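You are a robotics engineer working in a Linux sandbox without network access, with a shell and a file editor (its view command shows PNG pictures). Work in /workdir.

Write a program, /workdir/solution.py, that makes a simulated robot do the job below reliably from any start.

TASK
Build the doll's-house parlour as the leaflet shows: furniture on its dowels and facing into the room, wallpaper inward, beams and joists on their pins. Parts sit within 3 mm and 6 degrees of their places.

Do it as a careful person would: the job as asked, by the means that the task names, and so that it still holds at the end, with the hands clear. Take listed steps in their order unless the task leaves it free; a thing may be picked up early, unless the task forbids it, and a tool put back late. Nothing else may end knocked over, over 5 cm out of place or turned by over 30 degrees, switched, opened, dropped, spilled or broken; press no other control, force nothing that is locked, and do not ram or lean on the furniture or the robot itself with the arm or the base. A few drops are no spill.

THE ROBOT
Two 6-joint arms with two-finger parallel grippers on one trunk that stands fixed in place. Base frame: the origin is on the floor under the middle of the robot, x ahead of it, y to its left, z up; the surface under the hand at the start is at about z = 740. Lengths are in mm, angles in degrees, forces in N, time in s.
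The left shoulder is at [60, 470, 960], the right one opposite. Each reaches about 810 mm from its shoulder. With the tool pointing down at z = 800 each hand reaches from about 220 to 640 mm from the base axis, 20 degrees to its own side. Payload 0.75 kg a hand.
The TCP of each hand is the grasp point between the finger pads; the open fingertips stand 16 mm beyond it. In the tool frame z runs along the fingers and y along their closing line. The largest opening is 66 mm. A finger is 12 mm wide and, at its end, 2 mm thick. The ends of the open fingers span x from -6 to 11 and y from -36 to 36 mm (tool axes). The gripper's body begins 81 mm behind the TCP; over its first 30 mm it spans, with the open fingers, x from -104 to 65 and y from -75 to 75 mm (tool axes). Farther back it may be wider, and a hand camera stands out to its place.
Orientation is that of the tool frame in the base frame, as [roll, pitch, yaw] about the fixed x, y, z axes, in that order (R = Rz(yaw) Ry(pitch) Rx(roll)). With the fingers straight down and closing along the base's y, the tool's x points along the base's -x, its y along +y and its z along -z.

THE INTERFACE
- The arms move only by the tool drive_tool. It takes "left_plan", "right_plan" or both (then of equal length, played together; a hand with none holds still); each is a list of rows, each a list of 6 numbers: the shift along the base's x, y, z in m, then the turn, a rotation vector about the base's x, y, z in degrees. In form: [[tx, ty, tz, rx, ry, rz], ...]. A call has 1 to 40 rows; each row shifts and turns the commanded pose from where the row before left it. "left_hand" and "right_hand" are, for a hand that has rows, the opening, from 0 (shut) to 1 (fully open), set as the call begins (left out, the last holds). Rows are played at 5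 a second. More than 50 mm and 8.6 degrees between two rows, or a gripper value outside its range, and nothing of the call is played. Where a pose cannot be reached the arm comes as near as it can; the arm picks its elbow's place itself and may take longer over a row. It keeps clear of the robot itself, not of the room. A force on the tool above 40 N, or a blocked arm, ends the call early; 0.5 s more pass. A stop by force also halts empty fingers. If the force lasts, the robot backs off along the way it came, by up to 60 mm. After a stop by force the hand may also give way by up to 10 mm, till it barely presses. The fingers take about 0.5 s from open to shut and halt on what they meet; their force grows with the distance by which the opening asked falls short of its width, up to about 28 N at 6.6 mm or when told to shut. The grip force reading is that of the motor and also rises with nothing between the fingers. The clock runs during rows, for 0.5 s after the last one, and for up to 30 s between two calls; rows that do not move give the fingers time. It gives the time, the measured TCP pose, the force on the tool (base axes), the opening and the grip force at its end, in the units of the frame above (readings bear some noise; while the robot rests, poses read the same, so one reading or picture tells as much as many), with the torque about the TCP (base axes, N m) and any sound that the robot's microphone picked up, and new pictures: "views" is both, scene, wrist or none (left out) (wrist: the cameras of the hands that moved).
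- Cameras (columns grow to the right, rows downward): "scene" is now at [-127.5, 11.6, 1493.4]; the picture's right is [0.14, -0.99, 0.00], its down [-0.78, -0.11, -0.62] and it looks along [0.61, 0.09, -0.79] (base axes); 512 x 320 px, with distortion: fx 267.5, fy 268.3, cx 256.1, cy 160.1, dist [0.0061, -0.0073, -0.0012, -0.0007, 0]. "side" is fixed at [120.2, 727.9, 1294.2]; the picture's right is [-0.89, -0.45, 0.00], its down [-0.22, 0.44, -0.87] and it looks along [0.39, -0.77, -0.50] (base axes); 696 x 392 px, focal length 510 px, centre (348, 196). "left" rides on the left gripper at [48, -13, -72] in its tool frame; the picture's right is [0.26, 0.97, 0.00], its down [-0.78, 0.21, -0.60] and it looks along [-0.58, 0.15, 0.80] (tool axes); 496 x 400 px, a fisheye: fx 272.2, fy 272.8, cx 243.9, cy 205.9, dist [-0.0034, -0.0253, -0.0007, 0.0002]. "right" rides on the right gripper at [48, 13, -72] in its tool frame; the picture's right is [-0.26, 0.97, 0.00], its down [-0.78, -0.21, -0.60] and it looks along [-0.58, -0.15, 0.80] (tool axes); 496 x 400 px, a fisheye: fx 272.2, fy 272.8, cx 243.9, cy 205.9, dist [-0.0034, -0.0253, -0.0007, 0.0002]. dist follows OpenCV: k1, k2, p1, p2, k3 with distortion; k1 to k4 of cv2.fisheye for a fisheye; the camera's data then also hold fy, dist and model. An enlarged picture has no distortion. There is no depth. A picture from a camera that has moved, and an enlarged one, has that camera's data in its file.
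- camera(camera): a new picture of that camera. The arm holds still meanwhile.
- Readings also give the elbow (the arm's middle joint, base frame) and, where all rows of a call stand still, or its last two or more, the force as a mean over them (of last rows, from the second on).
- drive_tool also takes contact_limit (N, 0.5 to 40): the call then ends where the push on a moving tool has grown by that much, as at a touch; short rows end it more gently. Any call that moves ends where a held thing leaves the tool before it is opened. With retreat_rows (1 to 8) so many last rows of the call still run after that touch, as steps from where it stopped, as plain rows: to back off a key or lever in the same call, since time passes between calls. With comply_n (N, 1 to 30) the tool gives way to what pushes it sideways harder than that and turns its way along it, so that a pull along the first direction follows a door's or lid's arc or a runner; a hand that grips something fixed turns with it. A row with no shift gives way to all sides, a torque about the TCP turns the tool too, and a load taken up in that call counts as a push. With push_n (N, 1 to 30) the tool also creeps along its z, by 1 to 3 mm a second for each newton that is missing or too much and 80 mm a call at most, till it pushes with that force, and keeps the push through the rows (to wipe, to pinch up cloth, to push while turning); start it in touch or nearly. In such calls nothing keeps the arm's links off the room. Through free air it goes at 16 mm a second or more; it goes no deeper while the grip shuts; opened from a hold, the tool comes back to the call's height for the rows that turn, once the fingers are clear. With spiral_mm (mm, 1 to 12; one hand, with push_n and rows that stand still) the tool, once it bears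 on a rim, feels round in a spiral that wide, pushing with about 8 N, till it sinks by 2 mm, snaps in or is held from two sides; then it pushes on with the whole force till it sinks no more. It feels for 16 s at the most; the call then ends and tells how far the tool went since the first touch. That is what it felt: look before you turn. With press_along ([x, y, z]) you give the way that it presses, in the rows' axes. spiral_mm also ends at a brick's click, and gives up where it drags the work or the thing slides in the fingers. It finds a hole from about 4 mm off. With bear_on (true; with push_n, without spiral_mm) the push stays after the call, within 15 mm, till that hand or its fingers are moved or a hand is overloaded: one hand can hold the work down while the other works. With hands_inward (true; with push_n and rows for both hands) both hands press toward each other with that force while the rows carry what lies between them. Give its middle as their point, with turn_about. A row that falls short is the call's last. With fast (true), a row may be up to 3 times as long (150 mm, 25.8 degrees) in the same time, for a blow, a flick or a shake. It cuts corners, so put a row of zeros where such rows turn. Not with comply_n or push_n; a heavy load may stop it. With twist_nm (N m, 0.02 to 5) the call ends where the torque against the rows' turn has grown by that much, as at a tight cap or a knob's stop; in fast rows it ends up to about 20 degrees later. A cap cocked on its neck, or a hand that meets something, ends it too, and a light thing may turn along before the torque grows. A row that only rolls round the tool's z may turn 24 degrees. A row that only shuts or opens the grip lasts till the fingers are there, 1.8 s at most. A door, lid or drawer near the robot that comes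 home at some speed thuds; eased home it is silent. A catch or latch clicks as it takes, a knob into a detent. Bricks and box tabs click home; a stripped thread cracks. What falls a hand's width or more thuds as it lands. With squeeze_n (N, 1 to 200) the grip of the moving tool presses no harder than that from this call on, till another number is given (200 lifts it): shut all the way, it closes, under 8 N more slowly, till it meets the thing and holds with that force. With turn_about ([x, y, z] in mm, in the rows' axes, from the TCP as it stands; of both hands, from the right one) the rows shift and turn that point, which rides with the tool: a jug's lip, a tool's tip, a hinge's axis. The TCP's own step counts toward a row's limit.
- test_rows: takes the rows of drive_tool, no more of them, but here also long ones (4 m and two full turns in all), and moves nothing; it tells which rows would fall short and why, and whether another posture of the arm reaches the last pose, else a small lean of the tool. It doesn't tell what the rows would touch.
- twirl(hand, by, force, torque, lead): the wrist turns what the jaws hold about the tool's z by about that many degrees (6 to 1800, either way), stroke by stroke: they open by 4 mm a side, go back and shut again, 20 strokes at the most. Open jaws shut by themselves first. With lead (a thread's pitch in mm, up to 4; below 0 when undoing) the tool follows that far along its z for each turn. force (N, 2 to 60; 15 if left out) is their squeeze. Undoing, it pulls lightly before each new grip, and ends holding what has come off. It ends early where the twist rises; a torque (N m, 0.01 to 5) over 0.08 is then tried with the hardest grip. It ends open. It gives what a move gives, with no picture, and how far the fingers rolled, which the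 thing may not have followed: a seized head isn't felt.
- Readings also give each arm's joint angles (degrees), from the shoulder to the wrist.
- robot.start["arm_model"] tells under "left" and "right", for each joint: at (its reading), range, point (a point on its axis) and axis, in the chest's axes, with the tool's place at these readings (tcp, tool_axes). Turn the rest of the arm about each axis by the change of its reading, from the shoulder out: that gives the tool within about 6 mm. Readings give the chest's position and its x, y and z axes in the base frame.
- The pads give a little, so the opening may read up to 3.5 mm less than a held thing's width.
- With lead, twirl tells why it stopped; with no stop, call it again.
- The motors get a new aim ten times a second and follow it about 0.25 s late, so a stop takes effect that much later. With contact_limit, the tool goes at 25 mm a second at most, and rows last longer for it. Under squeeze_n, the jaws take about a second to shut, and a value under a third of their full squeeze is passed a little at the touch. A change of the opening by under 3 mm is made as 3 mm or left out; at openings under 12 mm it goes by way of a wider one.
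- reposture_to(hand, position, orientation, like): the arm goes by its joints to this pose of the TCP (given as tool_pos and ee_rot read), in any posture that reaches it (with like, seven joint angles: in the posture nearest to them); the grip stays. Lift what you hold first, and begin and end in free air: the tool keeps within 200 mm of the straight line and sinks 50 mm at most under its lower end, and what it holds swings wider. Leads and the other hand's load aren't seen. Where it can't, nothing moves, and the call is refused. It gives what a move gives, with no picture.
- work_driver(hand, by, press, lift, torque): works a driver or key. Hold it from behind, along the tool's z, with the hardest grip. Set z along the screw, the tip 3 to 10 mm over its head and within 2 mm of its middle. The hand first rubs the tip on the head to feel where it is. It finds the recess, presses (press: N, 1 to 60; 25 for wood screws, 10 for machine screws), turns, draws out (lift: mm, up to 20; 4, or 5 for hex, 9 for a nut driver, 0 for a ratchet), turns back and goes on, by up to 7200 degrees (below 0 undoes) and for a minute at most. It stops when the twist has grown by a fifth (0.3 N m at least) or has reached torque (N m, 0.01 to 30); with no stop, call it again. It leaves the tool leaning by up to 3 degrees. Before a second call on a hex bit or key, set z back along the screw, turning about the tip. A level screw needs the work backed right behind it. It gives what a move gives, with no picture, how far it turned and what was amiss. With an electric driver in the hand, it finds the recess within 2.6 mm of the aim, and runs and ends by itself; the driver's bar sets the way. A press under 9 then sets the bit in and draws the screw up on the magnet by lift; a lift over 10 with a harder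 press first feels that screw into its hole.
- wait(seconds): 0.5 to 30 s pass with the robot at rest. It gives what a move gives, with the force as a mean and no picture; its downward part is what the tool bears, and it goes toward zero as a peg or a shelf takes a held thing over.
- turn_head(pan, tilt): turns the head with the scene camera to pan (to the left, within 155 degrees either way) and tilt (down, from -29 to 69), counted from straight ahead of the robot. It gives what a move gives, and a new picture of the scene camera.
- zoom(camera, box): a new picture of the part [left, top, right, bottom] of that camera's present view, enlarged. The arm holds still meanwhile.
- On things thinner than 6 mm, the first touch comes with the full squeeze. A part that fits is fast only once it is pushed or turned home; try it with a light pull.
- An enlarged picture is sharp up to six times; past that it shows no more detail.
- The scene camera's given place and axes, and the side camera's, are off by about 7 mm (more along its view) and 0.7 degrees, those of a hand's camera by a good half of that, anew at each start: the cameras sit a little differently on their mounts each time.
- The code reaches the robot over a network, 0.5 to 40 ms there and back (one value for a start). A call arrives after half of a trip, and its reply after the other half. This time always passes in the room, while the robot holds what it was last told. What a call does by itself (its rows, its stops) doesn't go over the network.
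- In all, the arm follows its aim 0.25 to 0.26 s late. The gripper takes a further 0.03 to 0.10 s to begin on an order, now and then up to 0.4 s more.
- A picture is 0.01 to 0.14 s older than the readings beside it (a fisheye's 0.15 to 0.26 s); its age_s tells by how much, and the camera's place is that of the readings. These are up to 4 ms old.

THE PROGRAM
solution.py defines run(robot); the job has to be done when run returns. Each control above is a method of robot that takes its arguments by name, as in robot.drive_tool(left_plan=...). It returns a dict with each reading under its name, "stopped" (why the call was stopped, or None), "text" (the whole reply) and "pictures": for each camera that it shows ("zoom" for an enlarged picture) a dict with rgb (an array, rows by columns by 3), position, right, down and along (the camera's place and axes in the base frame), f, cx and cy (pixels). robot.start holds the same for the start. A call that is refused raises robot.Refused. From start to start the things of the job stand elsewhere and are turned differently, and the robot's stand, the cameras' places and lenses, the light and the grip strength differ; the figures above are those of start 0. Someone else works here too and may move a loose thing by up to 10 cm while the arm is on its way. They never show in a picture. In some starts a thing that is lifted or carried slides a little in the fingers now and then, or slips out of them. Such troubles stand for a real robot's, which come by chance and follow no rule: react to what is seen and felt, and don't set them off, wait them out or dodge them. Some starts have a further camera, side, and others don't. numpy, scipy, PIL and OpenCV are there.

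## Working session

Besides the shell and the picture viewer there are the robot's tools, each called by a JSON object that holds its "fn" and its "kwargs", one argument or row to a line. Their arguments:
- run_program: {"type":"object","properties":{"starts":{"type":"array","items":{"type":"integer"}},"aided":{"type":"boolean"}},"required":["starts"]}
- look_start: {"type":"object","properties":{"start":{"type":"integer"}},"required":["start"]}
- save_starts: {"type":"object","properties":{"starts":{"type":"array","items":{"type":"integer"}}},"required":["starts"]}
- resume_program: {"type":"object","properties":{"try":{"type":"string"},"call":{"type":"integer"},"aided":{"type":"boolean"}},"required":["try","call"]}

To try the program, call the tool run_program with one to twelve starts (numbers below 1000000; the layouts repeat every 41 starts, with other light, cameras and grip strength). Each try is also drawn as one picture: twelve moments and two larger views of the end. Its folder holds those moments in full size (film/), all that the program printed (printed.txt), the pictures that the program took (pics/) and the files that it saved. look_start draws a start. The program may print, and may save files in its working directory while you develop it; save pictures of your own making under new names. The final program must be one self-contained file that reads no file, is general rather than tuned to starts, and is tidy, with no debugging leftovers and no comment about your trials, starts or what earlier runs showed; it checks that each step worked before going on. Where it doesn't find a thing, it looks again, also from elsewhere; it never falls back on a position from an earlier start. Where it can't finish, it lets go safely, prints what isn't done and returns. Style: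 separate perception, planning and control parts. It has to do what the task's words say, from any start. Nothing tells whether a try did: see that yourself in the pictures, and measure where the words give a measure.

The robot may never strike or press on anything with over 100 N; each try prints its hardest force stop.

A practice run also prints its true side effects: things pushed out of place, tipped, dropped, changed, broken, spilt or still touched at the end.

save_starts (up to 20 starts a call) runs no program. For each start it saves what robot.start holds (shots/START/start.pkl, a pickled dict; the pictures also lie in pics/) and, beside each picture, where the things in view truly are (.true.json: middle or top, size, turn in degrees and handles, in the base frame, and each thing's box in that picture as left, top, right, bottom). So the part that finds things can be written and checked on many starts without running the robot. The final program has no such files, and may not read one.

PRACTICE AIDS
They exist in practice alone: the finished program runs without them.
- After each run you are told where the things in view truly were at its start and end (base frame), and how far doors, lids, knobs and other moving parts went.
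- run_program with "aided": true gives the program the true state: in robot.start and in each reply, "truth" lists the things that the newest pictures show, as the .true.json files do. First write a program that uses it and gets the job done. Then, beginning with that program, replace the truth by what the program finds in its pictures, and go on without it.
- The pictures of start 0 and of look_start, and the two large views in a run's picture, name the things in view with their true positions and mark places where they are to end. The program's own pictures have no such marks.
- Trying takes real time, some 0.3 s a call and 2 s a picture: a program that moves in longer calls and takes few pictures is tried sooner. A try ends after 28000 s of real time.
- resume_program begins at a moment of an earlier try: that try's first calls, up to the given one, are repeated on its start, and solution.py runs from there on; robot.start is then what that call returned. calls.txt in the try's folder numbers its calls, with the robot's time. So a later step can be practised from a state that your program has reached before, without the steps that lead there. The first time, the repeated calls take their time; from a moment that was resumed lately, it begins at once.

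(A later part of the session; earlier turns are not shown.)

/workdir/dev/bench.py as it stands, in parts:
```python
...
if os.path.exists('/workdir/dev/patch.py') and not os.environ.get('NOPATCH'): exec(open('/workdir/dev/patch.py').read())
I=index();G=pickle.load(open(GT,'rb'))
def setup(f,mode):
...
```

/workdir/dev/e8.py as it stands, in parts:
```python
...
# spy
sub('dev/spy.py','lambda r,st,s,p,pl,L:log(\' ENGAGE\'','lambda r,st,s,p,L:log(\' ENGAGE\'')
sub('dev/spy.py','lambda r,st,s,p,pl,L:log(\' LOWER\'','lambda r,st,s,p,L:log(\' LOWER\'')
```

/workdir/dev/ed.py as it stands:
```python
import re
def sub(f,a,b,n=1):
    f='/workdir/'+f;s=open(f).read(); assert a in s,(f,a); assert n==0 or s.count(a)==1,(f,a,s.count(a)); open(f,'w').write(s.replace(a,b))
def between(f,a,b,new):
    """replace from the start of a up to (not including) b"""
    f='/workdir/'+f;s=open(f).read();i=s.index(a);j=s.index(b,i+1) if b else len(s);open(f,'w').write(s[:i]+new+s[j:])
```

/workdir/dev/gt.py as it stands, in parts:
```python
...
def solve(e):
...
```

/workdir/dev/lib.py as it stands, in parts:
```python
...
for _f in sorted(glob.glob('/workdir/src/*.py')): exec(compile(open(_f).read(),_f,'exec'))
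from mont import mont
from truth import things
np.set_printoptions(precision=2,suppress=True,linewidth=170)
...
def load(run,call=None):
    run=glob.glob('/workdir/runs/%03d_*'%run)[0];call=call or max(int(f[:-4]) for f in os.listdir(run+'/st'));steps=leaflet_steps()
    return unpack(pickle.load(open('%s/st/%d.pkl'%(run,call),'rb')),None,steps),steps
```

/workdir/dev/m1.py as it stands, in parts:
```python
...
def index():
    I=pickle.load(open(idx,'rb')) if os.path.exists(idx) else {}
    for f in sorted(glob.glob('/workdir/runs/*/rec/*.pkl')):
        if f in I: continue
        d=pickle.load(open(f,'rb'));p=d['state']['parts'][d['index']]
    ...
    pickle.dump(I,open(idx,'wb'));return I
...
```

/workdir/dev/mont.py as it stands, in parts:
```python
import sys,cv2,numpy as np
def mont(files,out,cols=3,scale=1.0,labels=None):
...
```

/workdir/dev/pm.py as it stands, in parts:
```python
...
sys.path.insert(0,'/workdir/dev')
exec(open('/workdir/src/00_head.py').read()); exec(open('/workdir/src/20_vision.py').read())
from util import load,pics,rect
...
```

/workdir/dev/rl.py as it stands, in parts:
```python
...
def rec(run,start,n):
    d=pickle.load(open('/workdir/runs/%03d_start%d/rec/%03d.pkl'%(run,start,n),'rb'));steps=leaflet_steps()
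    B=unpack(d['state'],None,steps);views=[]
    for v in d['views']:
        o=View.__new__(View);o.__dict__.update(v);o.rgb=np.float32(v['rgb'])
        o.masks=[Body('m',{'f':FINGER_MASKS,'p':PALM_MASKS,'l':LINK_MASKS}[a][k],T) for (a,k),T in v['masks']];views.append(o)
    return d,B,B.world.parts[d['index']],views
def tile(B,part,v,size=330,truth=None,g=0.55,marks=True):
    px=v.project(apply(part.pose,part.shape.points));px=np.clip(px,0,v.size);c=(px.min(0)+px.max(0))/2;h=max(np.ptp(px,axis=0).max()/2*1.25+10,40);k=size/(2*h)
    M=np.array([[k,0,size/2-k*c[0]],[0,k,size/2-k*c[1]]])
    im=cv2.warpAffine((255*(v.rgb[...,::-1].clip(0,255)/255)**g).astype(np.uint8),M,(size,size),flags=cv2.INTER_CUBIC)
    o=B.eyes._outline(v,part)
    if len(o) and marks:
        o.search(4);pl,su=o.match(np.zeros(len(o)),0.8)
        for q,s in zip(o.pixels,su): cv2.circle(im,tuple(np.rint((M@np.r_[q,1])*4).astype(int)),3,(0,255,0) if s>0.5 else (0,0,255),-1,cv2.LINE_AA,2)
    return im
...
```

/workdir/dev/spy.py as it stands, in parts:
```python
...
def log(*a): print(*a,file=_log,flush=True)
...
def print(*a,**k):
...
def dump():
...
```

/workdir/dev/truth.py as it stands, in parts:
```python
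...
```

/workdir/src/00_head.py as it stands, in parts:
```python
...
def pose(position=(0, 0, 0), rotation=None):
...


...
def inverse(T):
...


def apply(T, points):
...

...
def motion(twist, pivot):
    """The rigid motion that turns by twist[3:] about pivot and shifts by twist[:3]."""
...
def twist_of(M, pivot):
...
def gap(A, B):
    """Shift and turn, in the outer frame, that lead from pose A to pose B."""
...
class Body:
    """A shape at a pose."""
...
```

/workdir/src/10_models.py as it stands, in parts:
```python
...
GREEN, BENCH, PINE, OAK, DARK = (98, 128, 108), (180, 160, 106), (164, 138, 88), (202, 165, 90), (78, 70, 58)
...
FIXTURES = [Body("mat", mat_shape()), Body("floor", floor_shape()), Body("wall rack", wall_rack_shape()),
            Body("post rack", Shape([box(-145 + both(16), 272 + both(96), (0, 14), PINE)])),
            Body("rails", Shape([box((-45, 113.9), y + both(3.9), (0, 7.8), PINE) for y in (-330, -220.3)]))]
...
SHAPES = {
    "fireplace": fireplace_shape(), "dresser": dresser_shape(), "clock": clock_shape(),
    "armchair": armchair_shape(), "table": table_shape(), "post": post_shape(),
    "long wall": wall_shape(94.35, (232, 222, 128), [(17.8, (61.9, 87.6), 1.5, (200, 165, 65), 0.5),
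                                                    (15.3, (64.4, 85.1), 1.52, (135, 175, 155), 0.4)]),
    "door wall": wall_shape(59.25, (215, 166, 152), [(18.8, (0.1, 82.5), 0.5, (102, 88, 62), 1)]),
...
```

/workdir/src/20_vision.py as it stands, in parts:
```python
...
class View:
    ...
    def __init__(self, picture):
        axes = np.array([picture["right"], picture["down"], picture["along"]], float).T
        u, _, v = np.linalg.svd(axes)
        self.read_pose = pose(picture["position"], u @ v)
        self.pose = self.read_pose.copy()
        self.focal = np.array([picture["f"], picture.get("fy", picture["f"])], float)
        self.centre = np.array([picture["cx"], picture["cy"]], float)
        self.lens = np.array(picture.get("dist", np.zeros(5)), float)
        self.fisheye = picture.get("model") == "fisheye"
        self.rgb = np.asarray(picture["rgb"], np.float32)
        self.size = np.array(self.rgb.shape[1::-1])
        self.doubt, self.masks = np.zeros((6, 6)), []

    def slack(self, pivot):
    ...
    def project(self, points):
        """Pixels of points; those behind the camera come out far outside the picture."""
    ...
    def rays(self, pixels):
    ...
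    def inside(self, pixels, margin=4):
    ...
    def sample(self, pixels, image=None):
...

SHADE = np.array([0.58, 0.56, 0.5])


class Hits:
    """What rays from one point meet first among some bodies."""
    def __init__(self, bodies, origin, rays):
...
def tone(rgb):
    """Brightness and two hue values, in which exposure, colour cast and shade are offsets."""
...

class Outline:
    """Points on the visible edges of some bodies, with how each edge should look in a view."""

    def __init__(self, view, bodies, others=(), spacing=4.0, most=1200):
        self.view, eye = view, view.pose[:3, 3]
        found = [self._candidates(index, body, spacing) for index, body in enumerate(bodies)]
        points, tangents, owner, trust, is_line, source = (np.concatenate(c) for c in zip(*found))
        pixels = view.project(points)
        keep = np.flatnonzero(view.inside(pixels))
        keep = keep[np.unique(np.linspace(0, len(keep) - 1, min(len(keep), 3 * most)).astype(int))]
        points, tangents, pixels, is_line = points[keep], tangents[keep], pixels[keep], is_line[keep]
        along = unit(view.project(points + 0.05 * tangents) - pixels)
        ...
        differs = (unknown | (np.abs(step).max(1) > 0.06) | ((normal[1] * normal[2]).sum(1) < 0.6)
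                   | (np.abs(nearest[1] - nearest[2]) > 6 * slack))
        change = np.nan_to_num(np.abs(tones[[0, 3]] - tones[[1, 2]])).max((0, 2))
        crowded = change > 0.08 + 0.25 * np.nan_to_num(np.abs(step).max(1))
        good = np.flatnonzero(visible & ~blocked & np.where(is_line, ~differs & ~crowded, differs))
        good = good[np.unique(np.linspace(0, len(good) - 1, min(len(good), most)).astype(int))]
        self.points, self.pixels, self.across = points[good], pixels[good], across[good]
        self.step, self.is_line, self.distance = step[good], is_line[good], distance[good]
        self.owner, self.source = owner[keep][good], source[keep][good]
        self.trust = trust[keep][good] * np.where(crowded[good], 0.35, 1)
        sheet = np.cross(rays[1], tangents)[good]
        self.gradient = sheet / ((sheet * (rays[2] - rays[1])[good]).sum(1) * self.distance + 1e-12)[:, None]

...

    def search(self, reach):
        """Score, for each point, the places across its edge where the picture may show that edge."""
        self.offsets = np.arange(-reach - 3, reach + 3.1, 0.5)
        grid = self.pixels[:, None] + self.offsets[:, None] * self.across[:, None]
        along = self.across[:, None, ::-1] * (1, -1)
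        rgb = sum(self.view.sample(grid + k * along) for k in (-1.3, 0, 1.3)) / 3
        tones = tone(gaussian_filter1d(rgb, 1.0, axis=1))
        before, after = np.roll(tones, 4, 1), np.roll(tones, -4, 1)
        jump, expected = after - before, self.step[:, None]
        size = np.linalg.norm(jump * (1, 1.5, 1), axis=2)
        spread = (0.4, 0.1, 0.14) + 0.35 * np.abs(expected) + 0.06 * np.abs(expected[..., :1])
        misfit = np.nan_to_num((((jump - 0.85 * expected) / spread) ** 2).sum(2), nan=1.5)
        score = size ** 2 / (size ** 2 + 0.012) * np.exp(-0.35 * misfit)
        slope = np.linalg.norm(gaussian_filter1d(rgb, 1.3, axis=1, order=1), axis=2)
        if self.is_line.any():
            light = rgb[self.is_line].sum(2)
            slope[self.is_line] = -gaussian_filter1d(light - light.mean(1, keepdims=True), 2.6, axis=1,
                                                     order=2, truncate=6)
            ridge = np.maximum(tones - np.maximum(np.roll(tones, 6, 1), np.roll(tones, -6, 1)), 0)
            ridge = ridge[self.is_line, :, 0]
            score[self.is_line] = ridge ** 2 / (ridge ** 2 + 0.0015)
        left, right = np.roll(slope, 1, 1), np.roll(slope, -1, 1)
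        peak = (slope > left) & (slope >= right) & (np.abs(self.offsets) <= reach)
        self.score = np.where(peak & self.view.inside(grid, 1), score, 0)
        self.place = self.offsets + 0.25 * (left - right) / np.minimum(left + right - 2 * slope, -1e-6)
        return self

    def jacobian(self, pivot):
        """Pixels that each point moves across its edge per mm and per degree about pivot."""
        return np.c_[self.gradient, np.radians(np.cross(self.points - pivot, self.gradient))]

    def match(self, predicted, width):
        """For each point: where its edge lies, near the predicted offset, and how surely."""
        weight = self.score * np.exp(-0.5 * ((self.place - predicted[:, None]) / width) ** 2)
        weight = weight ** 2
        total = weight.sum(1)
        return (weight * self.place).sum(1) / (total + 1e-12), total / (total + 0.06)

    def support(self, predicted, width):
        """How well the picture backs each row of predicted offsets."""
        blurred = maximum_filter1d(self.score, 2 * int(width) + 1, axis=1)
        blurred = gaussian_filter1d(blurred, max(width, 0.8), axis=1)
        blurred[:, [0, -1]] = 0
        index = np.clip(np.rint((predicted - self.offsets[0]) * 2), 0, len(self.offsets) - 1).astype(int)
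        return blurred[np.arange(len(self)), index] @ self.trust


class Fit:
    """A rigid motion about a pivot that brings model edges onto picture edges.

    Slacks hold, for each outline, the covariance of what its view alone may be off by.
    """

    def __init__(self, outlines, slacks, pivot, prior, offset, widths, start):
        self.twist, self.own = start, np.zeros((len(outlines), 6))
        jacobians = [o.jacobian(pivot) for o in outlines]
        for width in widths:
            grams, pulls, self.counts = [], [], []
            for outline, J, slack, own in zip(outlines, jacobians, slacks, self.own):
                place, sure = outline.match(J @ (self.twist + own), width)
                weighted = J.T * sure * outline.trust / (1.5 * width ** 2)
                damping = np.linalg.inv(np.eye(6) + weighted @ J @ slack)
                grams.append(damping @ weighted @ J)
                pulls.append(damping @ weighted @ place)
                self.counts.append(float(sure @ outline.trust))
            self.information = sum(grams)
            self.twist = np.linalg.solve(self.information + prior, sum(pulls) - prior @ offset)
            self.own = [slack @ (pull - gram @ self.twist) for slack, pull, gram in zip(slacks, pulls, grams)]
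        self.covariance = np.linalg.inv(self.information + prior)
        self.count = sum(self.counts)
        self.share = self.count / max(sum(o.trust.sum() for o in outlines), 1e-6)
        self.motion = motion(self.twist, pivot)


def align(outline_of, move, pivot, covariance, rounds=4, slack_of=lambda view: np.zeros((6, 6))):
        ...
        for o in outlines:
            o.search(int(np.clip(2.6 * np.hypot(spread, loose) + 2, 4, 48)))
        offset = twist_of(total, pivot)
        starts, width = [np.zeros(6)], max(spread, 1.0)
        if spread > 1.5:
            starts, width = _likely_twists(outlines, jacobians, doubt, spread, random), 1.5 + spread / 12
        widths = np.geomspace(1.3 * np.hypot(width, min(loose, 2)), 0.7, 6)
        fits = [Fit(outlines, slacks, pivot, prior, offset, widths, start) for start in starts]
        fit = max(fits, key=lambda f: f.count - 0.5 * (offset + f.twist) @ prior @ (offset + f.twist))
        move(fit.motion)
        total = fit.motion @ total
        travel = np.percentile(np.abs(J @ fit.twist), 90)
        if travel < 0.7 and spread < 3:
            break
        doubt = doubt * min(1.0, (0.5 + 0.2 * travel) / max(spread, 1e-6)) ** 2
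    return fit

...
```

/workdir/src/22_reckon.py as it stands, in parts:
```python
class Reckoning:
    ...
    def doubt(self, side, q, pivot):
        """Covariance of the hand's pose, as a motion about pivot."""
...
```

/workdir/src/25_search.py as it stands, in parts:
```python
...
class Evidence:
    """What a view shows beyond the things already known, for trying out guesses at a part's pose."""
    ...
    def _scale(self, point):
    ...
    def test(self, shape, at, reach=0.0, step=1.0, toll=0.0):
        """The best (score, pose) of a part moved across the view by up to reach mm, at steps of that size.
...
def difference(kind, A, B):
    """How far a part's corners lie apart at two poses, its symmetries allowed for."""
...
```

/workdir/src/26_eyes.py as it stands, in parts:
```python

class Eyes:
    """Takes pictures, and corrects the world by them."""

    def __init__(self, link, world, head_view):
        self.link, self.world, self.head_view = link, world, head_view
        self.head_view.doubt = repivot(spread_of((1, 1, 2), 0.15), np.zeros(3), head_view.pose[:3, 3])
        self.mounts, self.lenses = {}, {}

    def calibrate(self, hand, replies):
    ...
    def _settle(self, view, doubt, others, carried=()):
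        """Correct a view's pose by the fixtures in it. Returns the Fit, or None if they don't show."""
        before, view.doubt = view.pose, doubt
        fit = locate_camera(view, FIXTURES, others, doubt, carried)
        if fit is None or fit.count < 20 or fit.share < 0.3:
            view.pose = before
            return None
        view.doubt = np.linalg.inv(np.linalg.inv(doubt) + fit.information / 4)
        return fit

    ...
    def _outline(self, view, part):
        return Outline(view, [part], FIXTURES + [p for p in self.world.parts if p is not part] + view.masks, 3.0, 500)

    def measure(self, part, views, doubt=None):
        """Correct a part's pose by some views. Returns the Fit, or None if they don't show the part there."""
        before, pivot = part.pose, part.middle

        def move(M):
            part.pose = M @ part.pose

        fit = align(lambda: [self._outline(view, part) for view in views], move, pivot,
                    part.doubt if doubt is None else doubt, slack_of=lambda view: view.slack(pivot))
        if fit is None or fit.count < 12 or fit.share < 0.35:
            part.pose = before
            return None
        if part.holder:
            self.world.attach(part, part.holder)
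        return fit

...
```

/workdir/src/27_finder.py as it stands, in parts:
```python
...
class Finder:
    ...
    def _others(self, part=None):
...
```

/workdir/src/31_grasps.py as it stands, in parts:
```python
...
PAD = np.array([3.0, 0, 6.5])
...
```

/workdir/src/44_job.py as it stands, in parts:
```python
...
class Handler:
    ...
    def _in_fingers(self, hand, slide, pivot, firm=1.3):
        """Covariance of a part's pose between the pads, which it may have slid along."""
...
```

```bash
cd /workdir/dev; cat > m6.py <<'E'
from lib import *
from scipy.optimize import minimize
D=pickle.load(open('m5.pkl','rb'))[::2]
off=np.arange(-18,18.1,.5)
def fits(seen,albedo,up):
    "hue and light likeness"
    base=tone(albedo*(SHADE+(1-SHADE)*np.maximum(up,0)[...,None]));dl=seen[...,0]-base[...,0]
    lit=np.maximum(np.exp(base[...,:1]+dl[...,None])-12,1)/np.maximum(np.exp(base[...,:1])-12,1)
    w=seen[...,1:]-tone(albedo*(SHADE+(1-SHADE)*np.maximum(up,0)[...,None])*lit)[...,1:]
    return np.exp(-.5*((w[...,0]/.085)**2+((w[...,1]-w[...,0])/.11)**2)),dl
rows=[];names=None
for x in D:
    P=x['prof'].astype(np.float32);rgb=P[:,1:4].mean(1);T=tone(gaussian_filter1d(rgb,1.0,axis=1))-x['tint']
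    slope=np.linalg.norm(gaussian_filter1d(rgb,1.3,axis=1,order=1),axis=2);l,r=np.roll(slope,1,1),np.roll(slope,-1,1)
    peak=(slope>l)&(slope>=r)&(np.abs(off)<=13)&x['inside']&~x['line'][:,None];place=off+.25*(l-r)/np.minimum(l+r-2*slope,-1e-6)
    i,j=np.nonzero(peak&((np.abs(place)<.9)|(np.abs(place)>2.5)));y=np.abs(place[i,j])<.9
    if not len(i): continue
    S=np.stack([T[i,j-4],T[i,j+4]]);S2=np.stack([T[i,j-8],T[i,j+8]]);A=x['albedo'][2:4,i];U=x['normal'][2:4,i,2];own=x['body'][2:4,i]==0;known=x['body'][2:4,i]>=0
    jump=S[1]-S[0];size=np.linalg.norm(jump*(1,1.5,1),axis=1);exp=x['step'][i]
    Hh,dl=fits(S,np.nan_to_num(A,nan=100),U);L=np.exp(-.5*(np.maximum(np.abs(dl+.2)-.35,0)/.45)**2)
    Hs,dls=fits(S,np.nan_to_num(A[::-1],nan=100),U[::-1]);Ls=np.exp(-.5*(np.maximum(np.abs(dls+.2)-.35,0)/.45)**2)
    sil=own[0]^own[1];samecol=(A[0]==A[1]).all(1)
    g=gaussian_filter1d(P,1.3,axis=2,order=1)[i,:,j];gm=g.mean(1);coh=(gm**2).sum(1)/((g**2).sum(2).mean(1)+1e-6)
    Pa=gaussian_filter1d(P,1.3,axis=2)[i,:,j];along=np.linalg.norm(Pa[:,3]+Pa[:,4]-Pa[:,0]-Pa[:,1],axis=1)/9/2;par=slope[i,j]**2/(slope[i,j]**2+along**2+1e-6)
    spread=(.4,.1,.14)+.35*np.abs(exp)+.06*np.abs(exp[:,:1]);old=size**2/(size**2+.012)*np.exp(-.35*np.nan_to_num((((jump-.85*exp)/spread)**2).sum(1),nan=1.5))
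    wide=np.exp(-.35*np.nan_to_num((((jump-.85*exp)/(spread+(.4,0,0)))**2).sum(1),nan=1.5))
    F=dict(old=np.log(old+.02),strength=size**2/(size**2+.012),big=size**2/(size**2+.15),wide=wide,
      ownH=np.where(own,Hh,1).min(0),ownL=np.where(own,L,1).min(0),own=np.where(own,Hh*L,1).min(0),back=np.where(own,0,np.where(known,Hh*L,.4)).max(0)*sil,
      swap=np.where(own,0,Hs*Ls).max(0)*sil*~samecol,sil=sil*1.,same=samecol*1.,polar=np.nan_to_num(np.tanh(jump[:,0]/.15)*np.tanh(exp[:,0]/.4)),
      huep=np.nan_to_num(np.tanh((jump[:,1:]*exp[:,1:]).sum(1)/.02)),coh=coh,par=par,
      flat=np.where(own,np.linalg.norm(S2-S,axis=2),0).max(0).clip(0,.5),silbig=sil*size**2/(size**2+.15),trust=x['trust'][i],
      samehue=samecol*np.linalg.norm(jump[:,1:],axis=1).clip(0,.3))
    names=list(F);rows.append(np.c_[y,np.full(len(y),x['fish']*(1+(np.median(x['scale'])>2))),np.full(len(y),list(SHAPES).index(x['kind'])),np.array(list(F.values())).T].astype(np.float32))
R=np.vstack(rows);pickle.dump((R,names),open('m6.pkl','wb'));print(R.shape,R[:,0].mean())
E
cat > m7.py <<'E'
from lib import *
R,names=pickle.load(open('m6.pkl','rb'));R=R[::2].astype(float);y=R[:,0];F=dict(zip(names,R[:,3:].T))
def fit(ks,m=slice(None)):
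    X=np.c_[np.ones(len(y)),np.array([F[k] for k in ks]).T][m];w=np.zeros(X.shape[1]);Y=y[m]
    for _ in range(8):
        p=1/(1+np.exp(-X@w));w+=np.linalg.solve((X.T*(p*(1-p)))@X+1e-3*np.eye(len(w)),X.T@(Y-p))
    p=1/(1+np.exp(-X@w));return -(Y*np.log(p)+(1-Y)*np.log(1-p)).mean(),w
p=y.mean();print('null',-(p*np.log(p)+(1-p)*np.log(1-p)),'old',fit(['old']))
ks=[]
for _ in range(10):
    l,k=min((fit(ks+[k])[0],k) for k in names if k not in ks and k!='old');ks.append(k);print('%.4f'%l,k,fit(ks)[1])
for t in range(3): print(t,fit(['old'],R[:,1]==t)[0],fit(ks,R[:,1]==t))
print('post',fit(['old'],R[:,2]==5)[0],fit(ks,R[:,2]==5))
E
time OMP_NUM_THREADS=1 python3 m6.py; time python3 m7.py
```

```text
(750810, 22) 0.10596822
null 0.3377690294252119 old (np.float64(0.2810511417693096), array([-0.38,  1.4 ]))
0.2590 strength [-6.25  5.49]
0.2325 wide [-9.59  7.26  3.07]
0.2253 big [-8.2   3.4   3.57  3.03]
0.2191 own [-8.22  3.33  2.92  3.06  1.45]
0.2147 swap [-7.94  3.41  2.57  2.86  1.87 -1.79]
0.2101 back [-7.81  3.56  2.17  2.53  1.89 -2.28  1.4 ]
0.2073 huep [-7.25  3.39  1.53  2.23  1.94 -2.25  1.25  0.62]
0.2053 par [-8.37  3.23  1.52  1.97  1.84 -2.24  1.29  0.62  1.57]
0.2033 polar [-8.06  3.28  1.14  1.64  1.83 -2.2   1.24  0.59  1.57  0.5 ]
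0.2026 ownL [-8.47  3.2   1.18  1.76  1.59 -2.21  1.2   0.57  1.57  0.43  0.63]
0 0.2866280673876941 (np.float64(0.1847048794599071), array([-9.54,  2.43,  1.51,  2.74,  2.25, -3.16,  1.  ,  0.76,  2.09,  0.3 ,  0.81]))
1 0.2961161185534895 (np.float64(0.20090395505856076), array([-9.22,  3.66,  1.09,  1.77,  2.16, -2.45,  1.54,  0.79,  1.47,  0.63,  0.77]))
2 0.2692646153593117 (np.float64(0.20582999914187244), array([-7.68,  3.54,  0.94,  1.23,  0.96, -1.7 ,  1.1 ,  0.35,  1.34,  0.41,  0.53]))
post 0.29999966657757615 (np.float64(0.22237113597075764), array([-8.34,  3.79,  0.88,  1.18,  0.69, -2.43,  1.51,  0.57,  1.43,  0.23,  0.82]))
real	0m3.986s
user	0m3.502s
sys	0m0.445s

real	0m14.579s
user	0m27.906s
sys	0m0.766s
```

```bash
cd /workdir/dev; cp -r ../src /workdir/dev/src_v1; python3 - <<'E'
from ed import *
f='src/20_vision.py'
sub(f,"        self.doubt, self.masks = np.zeros((6, 6)), []\n","        self.doubt, self.masks, self.tint = np.zeros((6, 6)), [], np.zeros(3)\n")
sub(f,'''

SHADE = np.array([0.58, 0.56, 0.5])
''','''
    def balance(self, bodies):
        """Estimate exposure and colour cast from the known bodies in view, from the mat if it shows."""
        grid = np.stack(np.meshgrid(*[np.arange(6.0, n, 10) for n in self.size]), -1)
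        hits = Hits(bodies, self.pose[:3, 3], self.rays(grid.reshape(-1, 2)))
        known = self.inside(grid).ravel() & (hits.body >= 0) & (hits.trust > 0)
        for chosen in (known, known & (hits.albedo == GREEN).all(1)):
            if chosen.sum() > 16:
                self.tint = np.median((tone(self.sample(grid)).reshape(-1, 3) - tone(hits.colour))[chosen], 0)


SHADE = np.array([0.58, 0.56, 0.5])
''')
sub(f,'''

class Outline:
''','''

def resemblance(tones, colours):
    """From 0 to 1: how well tones match colours that may lie in bright light or in deep shade."""
    light = tone(colours)[..., :1]
    lit = np.maximum(np.exp(tones[..., :1]) - 12, 1) / (np.exp(light) - 12)
    hue = (tones - tone(colours * lit))[..., 1:]
    excess = np.maximum(np.abs(tones[..., 0] - light[..., 0] + 0.2) - 0.35, 0)
    return np.exp(-0.5 * ((excess / 0.45) ** 2 + (hue[..., 0] / 0.085) ** 2 + ((hue[..., 1] - hue[..., 0]) / 0.11) ** 2))


class Outline:
''')
sub(f,"def __init__(self, view, bodies, others=(), spacing=4.0, most=1200):","def __init__(self, view, bodies, others=(), spacing=4.0, most=1200, likeness=0.0):")
sub(f,'''        self.owner, self.source = owner[keep][good], source[keep][good]
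        self.trust = trust[keep][good] * np.where(crowded[good], 0.35, 1)
''','''        self.colours, self.own = colour[1:3, good], (hits.body.reshape(4, -1) == owner[keep])[1:3, good]
        self.source = source[keep][good]
        _, edge, length = np.unique(source[keep][good, 0], return_inverse=True, return_counts=True)
        self.trust = trust[keep][good] * np.where(crowded[good], 0.35, 1) / (1 + likeness * length[edge])
''')
between(f,"    def search(self, reach):","    def jacobian(self, pivot):",'''    def search(self, reach):
        """Find, for each point, the places across its edge where the picture may show that edge, and their odds."""
        self.offsets = np.arange(-reach - 3, reach + 3.1, 0.5)
        grid = self.pixels[:, None] + self.offsets[:, None] * self.across[:, None]
        along = self.across[:, None, ::-1] * (1, -1)
        strips = [self.view.sample(grid + k * along) for k in (-2, 0, 2)]
        rgb = sum(strips) / 3
        tones = tone(gaussian_filter1d(rgb, 1.0, axis=1)) - self.view.tint
        slope = np.linalg.norm(gaussian_filter1d(rgb, 1.3, axis=1, order=1), axis=2)
        light = rgb[self.is_line].sum(2)
        slope[self.is_line] = -gaussian_filter1d(light - light.mean(1, keepdims=True), 2.6, axis=1, order=2, truncate=6)
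        left, right = np.roll(slope, 1, 1), np.roll(slope, -1, 1)
        self.place = self.offsets + 0.25 * (left - right) / np.minimum(left + right - 2 * slope, -1e-6)
        i, j = np.nonzero((slope > left) & (slope >= right) & (np.abs(self.offsets) <= reach) & self.view.inside(grid, 1))
        askew = np.linalg.norm(gaussian_filter1d(strips[2] - strips[0], 1.3, axis=1)[i, j], axis=1) / 8
        ridge = np.maximum(tones[i, j, 0] - np.maximum(tones[i, j - 6, 0], tones[i, j + 6, 0]), 0)
        self.odds = np.zeros(slope.shape)
        self.odds[i, j] = np.where(self.is_line[i], 1.5 * (ridge ** 2 / (ridge ** 2 + 0.0015)) ** 2,
                                   self._odds(i, tones[i, [j - 4, j + 4]], askew / (np.abs(slope[i, j]) + 1e-6)))
        return self

    def _odds(self, points, sides, slant):
        """The odds that steps in the picture are the edges of some points, given the tones on their two sides."""
        jump, expected, colours, own = sides[1] - sides[0], self.step[points], self.colours[:, points], self.own[:, points]
        power = ((jump * (1, 1.5, 1)) ** 2).sum(1)
        spread = (0.8, 0.1, 0.14) + 0.35 * np.abs(expected) + 0.06 * np.abs(expected[:, :1])
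        misfit = np.nan_to_num((((jump - 0.85 * expected) / spread) ** 2).sum(1), nan=1.5)
        agreement = np.tanh(jump[:, 0] / 0.15) * np.tanh(expected[:, 0] / 0.4) + np.tanh((jump * expected)[:, 1:].sum(1) / 0.02)
        alike = np.nan_to_num(resemblance(sides, colours), nan=0.4)
        spilt = np.nan_to_num(resemblance(sides, colours[::-1])) * ~(np.abs(expected).max(1) < 0.01)
        return np.exp(3.3 * power / (power + 0.012) + 1.2 * power / (power + 0.15) + 1.6 / (1 + slant ** 2)
                      + 1.7 * np.exp(-0.35 * misfit) + 0.55 * np.nan_to_num(agreement)
                      + 1.8 * np.where(own, alike, 1).min(0) + (~own * (1.25 * alike - 2.2 * spilt)).sum(0) - 8.1)

''')
between(f,"    def match(self, predicted, width):","class Fit:",'''    def match(self, predicted, width):
        """For each point: where its edge lies, near the predicted offset, and the odds that it shows there."""
        weight = self.odds * np.exp(-((self.place - predicted[:, None]) / width) ** 2)
        odds = weight.sum(1)
        return (weight * self.place).sum(1) / (odds + 1e-12), odds

    def support(self, predicted, width):
        """How well the picture backs each row of predicted offsets."""
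        blurred = maximum_filter1d(np.log(1 + self.odds / 0.05) / 3, 2 * int(width) + 1, axis=1)
        blurred = gaussian_filter1d(blurred, max(width, 0.8), axis=1)
        blurred[:, [0, -1]] = 0
        index = np.clip(np.rint((predicted - self.offsets[0]) * 2), 0, len(self.offsets) - 1).astype(int)
        return blurred[np.arange(len(self)), index] @ self.trust


''')
sub(f,'''            grams, pulls, self.counts = [], [], []
''','''            grams, pulls, self.counts, self.backing = [], [], [], 0.0
''')
sub(f,'''                place, sure = outline.match(J @ (self.twist + own), width)
''','''                place, odds = outline.match(J @ (self.twist + own), width)
                sure = odds / (odds + 0.08)
                self.backing += np.log((odds + 0.04) / 0.12) @ outline.trust
''')
sub(f,'''        self.count = sum(self.counts)
''','''        self.count = sum(self.counts)
        self.worth = 0.6 * self.backing - 0.5 * (offset + self.twist) @ prior @ (offset + self.twist)
''')
sub(f,"fit = max(fits, key=lambda f: f.count - 0.5 * (offset + f.twist) @ prior @ (offset + f.twist))","fit = max(fits, key=lambda f: f.worth)")
f='src/26_eyes.py'
sub(f,"        before, view.doubt = view.pose, doubt\n","        before, view.doubt = view.pose, doubt\n        view.balance([*FIXTURES, *others, *carried])\n")
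sub(f,"+ view.masks, 3.0, 500)","+ view.masks, 3.0, 500, KAPPA)")
sub(f,"fit.count < 12 or","fit.count < 12 / (1 + 12 * KAPPA) or")
sub(f,"class Eyes:","KAPPA = 0.0\nclass Eyes:")
sub('dev/rl.py',"for (a,k),T in v['masks']];views.append(o)","for (a,k),T in v['masks']];views.append(o)\n        if 'tint' not in v: o.tint=np.array([-.15,.12,.07]);o.balance(FIXTURES+B.world.parts+o.masks)")
sub('dev/rl.py',"if s>0.5 else","if s>0.08 else");sub('dev/lib.py',"if s>0.5 else","if s>0.08 else");sub('dev/spy.py',"if s>0.5 else","if s>0.08 else")
sub('dev/bench.py',"I=index();G=","exec(os.environ.get('SET',''))\nI=index();G=")
E
time OMP_NUM_THREADS=1 python3 bench.py a
```

```text
fireplace   n 24 med 0.6 p75 1.1 p90 2.1 >3: 1 >6: 0 | n 24 med 0.9 p75 1.6 p90 2.3 >3: 1 >6: 0
dresser     n 16 med 0.8 p75 1.4 p90 1.8 >3: 0 >6: 0 | n 16 med 0.8 p75 1.1 p90 2.1 >3: 0 >6: 0
clock       n 18 med 0.8 p75 1.2 p90 1.7 >3: 0 >6: 0 | n 18 med 0.8 p75 1.3 p90 2.2 >3: 1 >6: 0
armchair    n 15 med 0.5 p75 0.6 p90 1.0 >3: 0 >6: 0 | n 15 med 0.7 p75 1.1 p90 1.7 >3: 0 >6: 0
table       n 13 med 0.7 p75 1.3 p90 2.1 >3: 0 >6: 0 | n 13 med 0.8 p75 2.2 p90 2.9 >3: 1 >6: 0
post        n 69 med 1.4 p75 2.4 p90 3.4 >3:10 >6: 1 | n 69 med 2.0 p75 3.5 p90 6.2 >3:23 >6: 8
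long wall   n 10 med 0.9 p75 1.2 p90 1.7 >3: 0 >6: 0 | n 10 med 0.8 p75 1.2 p90 1.3 >3: 0 >6: 0
door wall   n 13 med 1.2 p75 1.8 p90 2.7 >3: 0 >6: 0 | n 13 med 1.3 p75 1.7 p90 2.3 >3: 1 >6: 0
window wall n  6 med 1.1 p75 2.2 p90 3.2 >3: 1 >6: 0 | n  6 med 1.2 p75 2.3 p90 3.4 >3: 1 >6: 0
beam        n 15 med 0.8 p75 1.2 p90 1.9 >3: 1 >6: 0 | n 15 med 0.8 p75 1.2 p90 1.9 >3: 0 >6: 0
joist       n 26 med 0.9 p75 1.6 p90 1.8 >3: 1 >6: 0 | n 26 med 1.0 p75 2.2 p90 4.6 >3: 6 >6: 2
free        n 49 med 0.5 p75 0.9 p90 1.8 >3: 0 >6: 0 | n 49 med 0.5 p75 0.9 p90 1.8 >3: 0 >6: 0
held2       n 62 med 1.4 p75 2.3 p90 3.3 >3: 7 >6: 1 | n 62 med 1.8 p75 2.9 p90 5.7 >3:14 >6: 5
held3       n114 med 0.9 p75 1.6 p90 2.5 >3: 7 >6: 0 | n114 med 1.0 p75 2.2 p90 3.9 >3:20 >6: 5
time 0.9933910274505615
real	3m49.921s
user	7m29.876s
sys	0m1.224s
```

```bash
cd /workdir/dev; cat > b6.py <<'E'
# fit many hypotheses per case and store their measures, for choosing a selection rule offline
from bench import *
def region(ev,shape,at,ref):
    v=ev.view;body=Body('',shape,at);c=v.project(apply(at,shape.points))
    if not v.inside(c,0).any(): return 0.
    c=np.clip(c,0,v.size-1);pitch=max(shape.radius/14*ev._scale(ref),1.5)
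    px=np.stack(np.meshgrid(*[np.arange(a//pitch*pitch,b,pitch) for a,b in zip(c.min(0),c.max(0))]),-1).reshape(-1,2)
    if not len(px): return 0.
    H=Hits([body],v.pose[:3,3],v.rays(px));m=H.body==0;col,row=np.rint(px[m]).astype(int).T;seen=ev.depth[row,col]>H.distance[m]-6
    a=resemblance(tone(v.rgb[row,col])-v.tint,H.colour[m])
    return ((a-np.maximum(ev.shaded[row,col],.35))*seen).sum()/100
def hyp(a):
    f,mode=a;d,B,p,views,true=setup(f,mode);ev=[Evidence(v,B.finder._others(p)) for v in views];P0=p.pose;out=[]
    tool=B.world.tool(p.holder);pad=apply(tool,PAD);mid=p.middle;dn=-Z+tool[:3,1]*tool[2,1]
    def go(name,at,doubt):
        p.pose=at;t=time.time();fit=B.eyes.measure(p,views,doubt)
        if fit:
            g=twist_of(p.pose@inverse(P0),pad);A=tool[:3,:3]
            out.append(dict(name=name,err=difference(p.name,p.pose,true),backing=fit.backing,worth=fit.worth,share=fit.share,test=sum(e.test(p.shape,p.pose)[0] for e in ev),region=sum(region(e,p.shape,p.pose,mid) for e in ev),
              g=np.r_[g[:3]@A,g[3:]@A],down=dn@A,occam=.5*np.linalg.slogdet(np.eye(6)+doubt@fit.information)[1],t=time.time()-t,sd=np.sqrt(np.diag(fit.covariance)),dg=gap(true,p.pose)))
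    D=lambda s:B.handler._in_fingers(p.holder,s,mid)
    go('tight',P0,D(.9));go('mid',P0,D(2));go('broad',P0,D(4))
    for k,(ang,drop) in enumerate(((-13,2),(13,2),(0,7),(-13,7),(13,7))): go('r%d'%k,motion(np.r_[dn*drop,ang*tool[:3,1]],pad)@P0,D(3))
    go('true',true,D(.9))
    return dict(f=f,mode=mode,kind=p.name,nv=len(views),e0=difference(p.name,P0,true),H=out)
if __name__=='__main__':
    fs=[f for f,e in I.items() if G.get(f) and G[f]['share'] and e['held']][::2]
    fs=[f for k,f in enumerate(fs) if I[f]['kind'] in('post','joist','table','fireplace','dresser') or k%2]
    with Pool(2) as P: R=P.map(hyp,[(f,m) for f in fs for m in (0,1)],4)
    pickle.dump(R,open('/workdir/dev/hyp_%s.pkl'%sys.argv[1],'wb'))
E
cat > b7.py <<'E'
from lib import *
R=pickle.load(open('hyp_%s.pkl'%sys.argv[1],'rb'))
def ev(name,val,names=None):
    o=[]
    for m in (0,1):
        e=np.array([max([h for h in r['H'] if h['name']!='true' and (not names or h['name'] in names) or names and h['name'] in names],key=val,default={'err':r['e0']})['err'] for r in R if r['mode']==m])
        o.append('med %.2f p75 %.1f p90 %.1f >3:%2d >4.5:%2d >8:%2d'%(*np.percentile(e,[50,75,90]),(e>3).sum(),(e>4.5).sum(),(e>8).sum()))
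    print('%-28s'%name,' | '.join(o))
print(len(R)//2,{n:round(np.mean([h['t'] for r in R for h in r['H'] if h['name']==n]),2) for n in('tight','mid','broad','r0')})
ev('oracle',lambda h:-h['err'])
for n in('true','tight','mid','broad'): ev(n,lambda h:0,[n])
def prior(h): g=h['g'];return 3*np.log(1+(g[0]**2+g[2]**2)/4+g[4]**2/9)/2+.5*((g[1]/.8)**2+(g[3]/1.5)**2+(g[5]/1.5)**2)
ev('test',lambda h:h['test']+.1*(h['name']=='mid'))
ev('backing',lambda h:h['backing']);ev('worth',lambda h:h['worth'])
for k in eval(sys.argv[2]):
  for lam in (0,30,100): ev('b*%.2f+%d reg-prior'%(k,lam),lambda h:k*(h['backing']+lam*h['region']*float(sys.argv[3]))-prior(h))
E
time OMP_NUM_THREADS=1 python3 b6.py k0; python3 b7.py k0 "(1,.2,.07)" 1
```

```text
146 {'tight': np.float64(0.12), 'mid': np.float64(0.13), 'broad': np.float64(0.15), 'r0': np.float64(0.17)}
oracle                       med 0.86 p75 1.6 p90 2.2 >3: 5 >4.5: 0 >8: 0 | med 0.88 p75 1.6 p90 2.6 >3: 9 >4.5: 2 >8: 0
true                         med 0.84 p75 1.5 p90 2.5 >3: 6 >4.5: 2 >8: 0 | med 0.86 p75 1.5 p90 2.5 >3: 8 >4.5: 0 >8: 0
tight                        med 1.02 p75 1.7 p90 2.5 >3: 8 >4.5: 1 >8: 0 | med 6.77 p75 11.6 p90 18.0 >3:102 >4.5:86 >8:65
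mid                          med 1.05 p75 2.0 p90 3.0 >3:15 >4.5: 4 >8: 0 | med 1.77 p75 4.8 p90 7.9 >3:51 >4.5:39 >8:14
broad                        med 1.11 p75 2.1 p90 3.2 >3:19 >4.5: 5 >8: 1 | med 1.36 p75 3.0 p90 5.7 >3:37 >4.5:23 >8:11
test                         med 1.02 p75 1.9 p90 2.9 >3:13 >4.5: 3 >8: 0 | med 1.14 p75 2.5 p90 4.1 >3:26 >4.5:13 >8: 1
backing                      med 1.15 p75 2.1 p90 3.4 >3:23 >4.5: 6 >8: 0 | med 1.17 p75 2.6 p90 4.1 >3:24 >4.5:11 >8: 0
worth                        med 1.10 p75 2.0 p90 3.5 >3:23 >4.5: 6 >8: 0 | med 1.13 p75 2.4 p90 3.8 >3:21 >4.5: 7 >8: 0
b*1.00+0 reg-prior           med 1.15 p75 2.1 p90 3.5 >3:23 >4.5: 6 >8: 0 | med 1.17 p75 2.6 p90 4.1 >3:24 >4.5:11 >8: 0
b*1.00+30 reg-prior          med 1.13 p75 2.1 p90 3.5 >3:24 >4.5: 6 >8: 0 | med 1.17 p75 2.6 p90 4.1 >3:24 >4.5:11 >8: 0
b*1.00+100 reg-prior         med 1.13 p75 2.1 p90 3.5 >3:23 >4.5: 6 >8: 0 | med 1.17 p75 2.6 p90 4.1 >3:24 >4.5:11 >8: 0
b*0.20+0 reg-prior           med 1.12 p75 2.0 p90 3.5 >3:22 >4.5: 6 >8: 0 | med 1.17 p75 2.6 p90 4.2 >3:24 >4.5:12 >8: 0
b*0.20+30 reg-prior          med 1.12 p75 2.0 p90 3.5 >3:22 >4.5: 6 >8: 0 | med 1.17 p75 2.6 p90 4.1 >3:23 >4.5:11 >8: 0
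b*0.20+100 reg-prior         med 1.12 p75 2.0 p90 3.5 >3:22 >4.5: 6 >8: 0 | med 1.17 p75 2.6 p90 4.1 >3:24 >4.5:11 >8: 0
b*0.07+0 reg-prior           med 1.12 p75 1.9 p90 3.3 >3:20 >4.5: 5 >8: 0 | med 1.18 p75 2.7 p90 4.2 >3:25 >4.5:11 >8: 0
b*0.07+30 reg-prior          med 1.12 p75 1.9 p90 3.3 >3:20 >4.5: 5 >8: 0 | med 1.18 p75 2.7 p90 4.2 >3:25 >4.5:11 >8: 0
b*0.07+100 reg-prior         med 1.12 p75 2.0 p90 3.3 >3:20 >4.5: 5 >8: 0 | med 1.17 p75 2.7 p90 4.1 >3:24 >4.5:10 >8: 0
real	4m30.460s
user	8m51.347s
sys	0m1.017s
```

```bash
cd /workdir/dev; time SET="KAPPA=0.12" OMP_NUM_THREADS=1 python3 b6.py k12; python3 b7.py k12 "(3,1,.3)" .25
```

```text
146 {'tight': np.float64(0.11), 'mid': np.float64(0.12), 'broad': np.float64(0.14), 'r0': np.float64(0.16)}
oracle                       med 0.86 p75 1.6 p90 2.2 >3: 5 >4.5: 0 >8: 0 | med 0.88 p75 1.6 p90 2.6 >3: 9 >4.5: 2 >8: 0
true                         med 0.84 p75 1.5 p90 2.5 >3: 6 >4.5: 2 >8: 0 | med 0.86 p75 1.5 p90 2.5 >3: 8 >4.5: 0 >8: 0
tight                        med 1.02 p75 1.7 p90 2.5 >3: 8 >4.5: 1 >8: 0 | med 6.77 p75 11.6 p90 18.0 >3:102 >4.5:86 >8:65
mid                          med 1.05 p75 2.0 p90 3.0 >3:15 >4.5: 4 >8: 0 | med 1.77 p75 4.8 p90 7.9 >3:51 >4.5:39 >8:14
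broad                        med 1.11 p75 2.1 p90 3.2 >3:19 >4.5: 5 >8: 1 | med 1.36 p75 3.0 p90 5.7 >3:37 >4.5:23 >8:11
test                         med 1.02 p75 1.9 p90 2.9 >3:13 >4.5: 3 >8: 0 | med 1.14 p75 2.5 p90 4.1 >3:26 >4.5:13 >8: 1
backing                      med 1.15 p75 2.1 p90 3.4 >3:23 >4.5: 6 >8: 0 | med 1.17 p75 2.6 p90 4.1 >3:24 >4.5:11 >8: 0
worth                        med 1.10 p75 2.0 p90 3.5 >3:23 >4.5: 6 >8: 0 | med 1.13 p75 2.4 p90 3.8 >3:21 >4.5: 7 >8: 0
b*3.00+0 reg-prior           med 1.15 p75 2.1 p90 3.4 >3:23 >4.5: 6 >8: 0 | med 1.17 p75 2.6 p90 4.1 >3:24 >4.5:11 >8: 0
b*3.00+30 reg-prior          med 1.15 p75 2.1 p90 3.4 >3:23 >4.5: 6 >8: 0 | med 1.17 p75 2.6 p90 4.1 >3:24 >4.5:11 >8: 0
b*3.00+100 reg-prior         med 1.15 p75 2.1 p90 3.5 >3:24 >4.5: 6 >8: 0 | med 1.17 p75 2.6 p90 4.1 >3:24 >4.5:11 >8: 0
b*1.00+0 reg-prior           med 1.15 p75 2.1 p90 3.5 >3:23 >4.5: 6 >8: 0 | med 1.17 p75 2.6 p90 4.1 >3:24 >4.5:11 >8: 0
b*1.00+30 reg-prior          med 1.15 p75 2.1 p90 3.5 >3:23 >4.5: 6 >8: 0 | med 1.17 p75 2.6 p90 4.1 >3:24 >4.5:11 >8: 0
b*1.00+100 reg-prior         med 1.13 p75 2.1 p90 3.5 >3:24 >4.5: 6 >8: 0 | med 1.17 p75 2.6 p90 4.1 >3:24 >4.5:11 >8: 0
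b*0.30+0 reg-prior           med 1.12 p75 2.0 p90 3.5 >3:22 >4.5: 6 >8: 0 | med 1.17 p75 2.6 p90 4.2 >3:25 >4.5:12 >8: 0
b*0.30+30 reg-prior          med 1.12 p75 2.0 p90 3.5 >3:22 >4.5: 6 >8: 0 | med 1.17 p75 2.6 p90 4.2 >3:25 >4.5:12 >8: 0
b*0.30+100 reg-prior         med 1.12 p75 2.0 p90 3.5 >3:22 >4.5: 6 >8: 0 | med 1.17 p75 2.6 p90 4.1 >3:24 >4.5:11 >8: 0
real	4m12.462s
user	8m16.792s
sys	0m0.828s
```

```bash
cd /workdir/dev; python3 - <<'E'
from ed import *
sub('dev/bench.py',"exec(os.environ.get('SET',''))\n","")
sub('dev/lib.py',"from mont import mont\n","exec(os.environ.get('SET',''))\nfrom mont import mont\n")
E
time SET="KAPPA=0.12" OMP_NUM_THREADS=1 python3 b6.py k12; python3 b7.py k12 "(1,.3)" .25; python3 - <<'E'
from lib import *
for t in('k0','k12'):
  R=pickle.load(open('hyp_%s.pkl'%t,'rb'));print(t)
  for r in R:
    h=[h for h in r['H'] if h['name']=='mid' and r['mode']==0]
    if h and h[0]['err']>3: h=h[0];print(r['f'][-19:],r['kind'],r['nv'],'%.1f'%h['err'],h['dg'].round(1),h['sd'].round(1))
E
```

```text
146 {'tight': np.float64(0.09), 'mid': np.float64(0.1), 'broad': np.float64(0.11), 'r0': np.float64(0.12)}
oracle                       med 0.81 p75 1.4 p90 2.2 >3: 6 >4.5: 1 >8: 0 | med 0.89 p75 1.6 p90 2.9 >3:13 >4.5: 4 >8: 2
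true                         med 0.74 p75 1.3 p90 1.8 >3: 2 >4.5: 0 >8: 0 | med 0.74 p75 1.3 p90 2.1 >3: 2 >4.5: 0 >8: 0
tight                        med 0.92 p75 1.6 p90 2.3 >3: 7 >4.5: 2 >8: 0 | med 10.75 p75 17.8 p90 24.4 >3:122 >4.5:112 >8:94
mid                          med 1.04 p75 1.8 p90 2.7 >3:10 >4.5: 3 >8: 1 | med 2.91 p75 10.0 p90 17.5 >3:72 >4.5:63 >8:41
broad                        med 1.12 p75 1.9 p90 2.9 >3:12 >4.5: 3 >8: 1 | med 1.21 p75 2.9 p90 7.3 >3:34 >4.5:23 >8:12
test                         med 1.00 p75 1.7 p90 2.6 >3:10 >4.5: 3 >8: 0 | med 1.27 p75 2.7 p90 5.2 >3:29 >4.5:16 >8: 8
backing                      med 1.02 p75 1.8 p90 3.5 >3:18 >4.5: 5 >8: 1 | med 1.10 p75 2.2 p90 3.8 >3:22 >4.5: 8 >8: 2
worth                        med 1.08 p75 2.0 p90 3.1 >3:15 >4.5: 4 >8: 0 | med 1.09 p75 2.1 p90 3.4 >3:20 >4.5: 6 >8: 2
b*1.00+0 reg-prior           med 1.02 p75 1.8 p90 3.2 >3:17 >4.5: 4 >8: 0 | med 1.10 p75 2.3 p90 3.8 >3:21 >4.5: 8 >8: 2
b*1.00+30 reg-prior          med 1.02 p75 1.8 p90 3.2 >3:17 >4.5: 4 >8: 0 | med 1.10 p75 2.3 p90 3.8 >3:21 >4.5: 8 >8: 2
b*1.00+100 reg-prior         med 1.02 p75 1.8 p90 3.3 >3:17 >4.5: 4 >8: 0 | med 1.10 p75 2.1 p90 3.6 >3:19 >4.5: 7 >8: 2
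b*0.30+0 reg-prior           med 1.02 p75 1.8 p90 3.1 >3:16 >4.5: 3 >8: 1 | med 1.06 p75 2.3 p90 3.8 >3:21 >4.5: 8 >8: 2
b*0.30+30 reg-prior          med 1.02 p75 1.8 p90 3.1 >3:16 >4.5: 3 >8: 1 | med 1.10 p75 2.3 p90 3.8 >3:21 >4.5: 8 >8: 2
b*0.30+100 reg-prior         med 1.02 p75 1.8 p90 3.1 >3:16 >4.5: 3 >8: 1 | med 1.10 p75 2.2 p90 3.8 >3:20 >4.5: 7 >8: 2
k0
start49/rec/054.pkl post 2 3.9 [ 0.   0.  -0.  -1.7 -0.3  1.5] [0.2 0.3 0.3 0.2 0.1 0.4]
start49/rec/056.pkl post 3 4.7 [ 0.1 -0.8 -0.2 -2.4 -0.4  1.6] [0.2 0.2 0.2 0.2 0.1 0.3]
start49/rec/085.pkl post 2 4.6 [ 0.2 -1.  -0.6 -2.3 -0.5  2. ] [0.2 0.3 0.2 0.2 0.1 0.3]
start49/rec/105.pkl window wall 2 4.0 [-3.  -0.8  0.4  0.1 -0.3 -0.5] [0.6 0.3 1.  0.1 0.3 0.2]
start49/rec/122.pkl door wall 2 3.1 [ 0.  -0.2  0.4 -0.1 -1.3  0.1] [0.8 0.3 0.8 0.1 0.3 0.1]
start52/rec/154.pkl window wall 3 4.0 [-0.6 -2.3  0.1 -1.   1.1  1.4] [0.3 0.2 0.4 0.2 0.2 0.2]
start52/rec/160.pkl door wall 2 4.1 [-0.8 -0.1  0.2 -0.2 -1.5  0.1] [0.8 0.3 0.8 0.1 0.2 0.1]
start55/rec/074.pkl post 2 3.5 [ 2.7 -0.2 -0.3  0.1 -0.6 -3.9] [1.  0.6 1.  0.3 0.7 0.3]
start55/rec/076.pkl post 2 3.6 [ 2.7  0.  -0.9  0.2 -1.4 -2.6] [1.  0.6 1.  0.3 0.6 0.3]
start55/rec/113.pkl post 3 3.4 [ 0.1 -2.6 -1.2 -1.8 -0.5 -1.1] [0.3 0.6 1.  0.3 0.3 0.3]
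start55/rec/127.pkl post 2 3.3 [-2.8  0.2 -1.1  0.3  0.7 -0.8] [1.  0.6 1.  0.3 0.7 0.5]
start55/rec/156.pkl post 3 4.5 [ 0.2 -2.7  0.  -3.3 -0.6 -0.3] [0.2 0.2 0.2 0.2 0.1 0.3]
start66/rec/076.pkl post 2 6.6 [ 0.   0.5  1.8 -0.1  2.7 -2.6] [1.  0.6 1.2 0.3 0.7 0.3]
start66/rec/087.pkl post 3 3.0 [-0.4 -0.9 -1.9  2.7 -2.1 -0.3] [0.2 0.3 0.2 0.2 0.3 0.1]
start66/rec/089.pkl post 2 4.0 [ 3.3  0.3 -1.2  0.3 -1.4 -1.4] [1.  0.6 1.1 0.3 0.8 0.3]
k12
start52/rec/090.pkl post 2 3.6 [-3.  -0.5 -0.4 -0.2  1.8  1.1] [1.  0.4 0.6 0.3 1.  0.8]
start52/rec/092.pkl post 2 4.0 [ 3.5 -0.3 -0.9  0.1 -1.5 -0.9] [1.2 0.6 1.2 0.4 1.4 0.6]
start52/rec/154.pkl window wall 3 3.8 [-0.3 -2.2  0.1 -1.   0.9  1.4] [0.3 0.2 0.4 0.2 0.3 0.2]
start55/rec/074.pkl post 2 5.0 [ 4.   0.2 -0.8  0.3 -2.1 -3.1] [1.2 0.6 1.1 0.4 1.  0.6]
start55/rec/076.pkl post 2 5.1 [ 4.   0.3 -1.1  0.4 -2.6 -2.3] [1.1 0.6 1.  0.3 0.9 0.5]
start55/rec/078.pkl post 3 3.2 [-1.  -1.6 -1.9 -0.9  0.6 -2.3] [0.4 0.6 1.  0.3 0.9 0.6]
start55/rec/127.pkl post 2 3.8 [-3.2  0.4 -1.   0.4  1.1 -0.7] [1.1 0.7 1.  0.5 1.3 0.8]
start55/rec/156.pkl post 3 3.7 [ 0.2 -2.6  0.1 -2.8 -0.6 -0.9] [0.2 0.2 0.2 0.2 0.1 0.5]
start66/rec/076.pkl post 2 9.2 [ 7.5  3.6 -0.4  2.  -3.   0.8] [1.2 0.6 1.2 0.3 0.8 0.6]
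start66/rec/080.pkl post 3 3.1 [ 1.3  0.2 -2.1  0.3 -1.4  1.3] [0.4 0.6 1.2 0.3 0.6 0.6]
real	3m22.991s
user	6m39.551s
sys	0m0.834s
```

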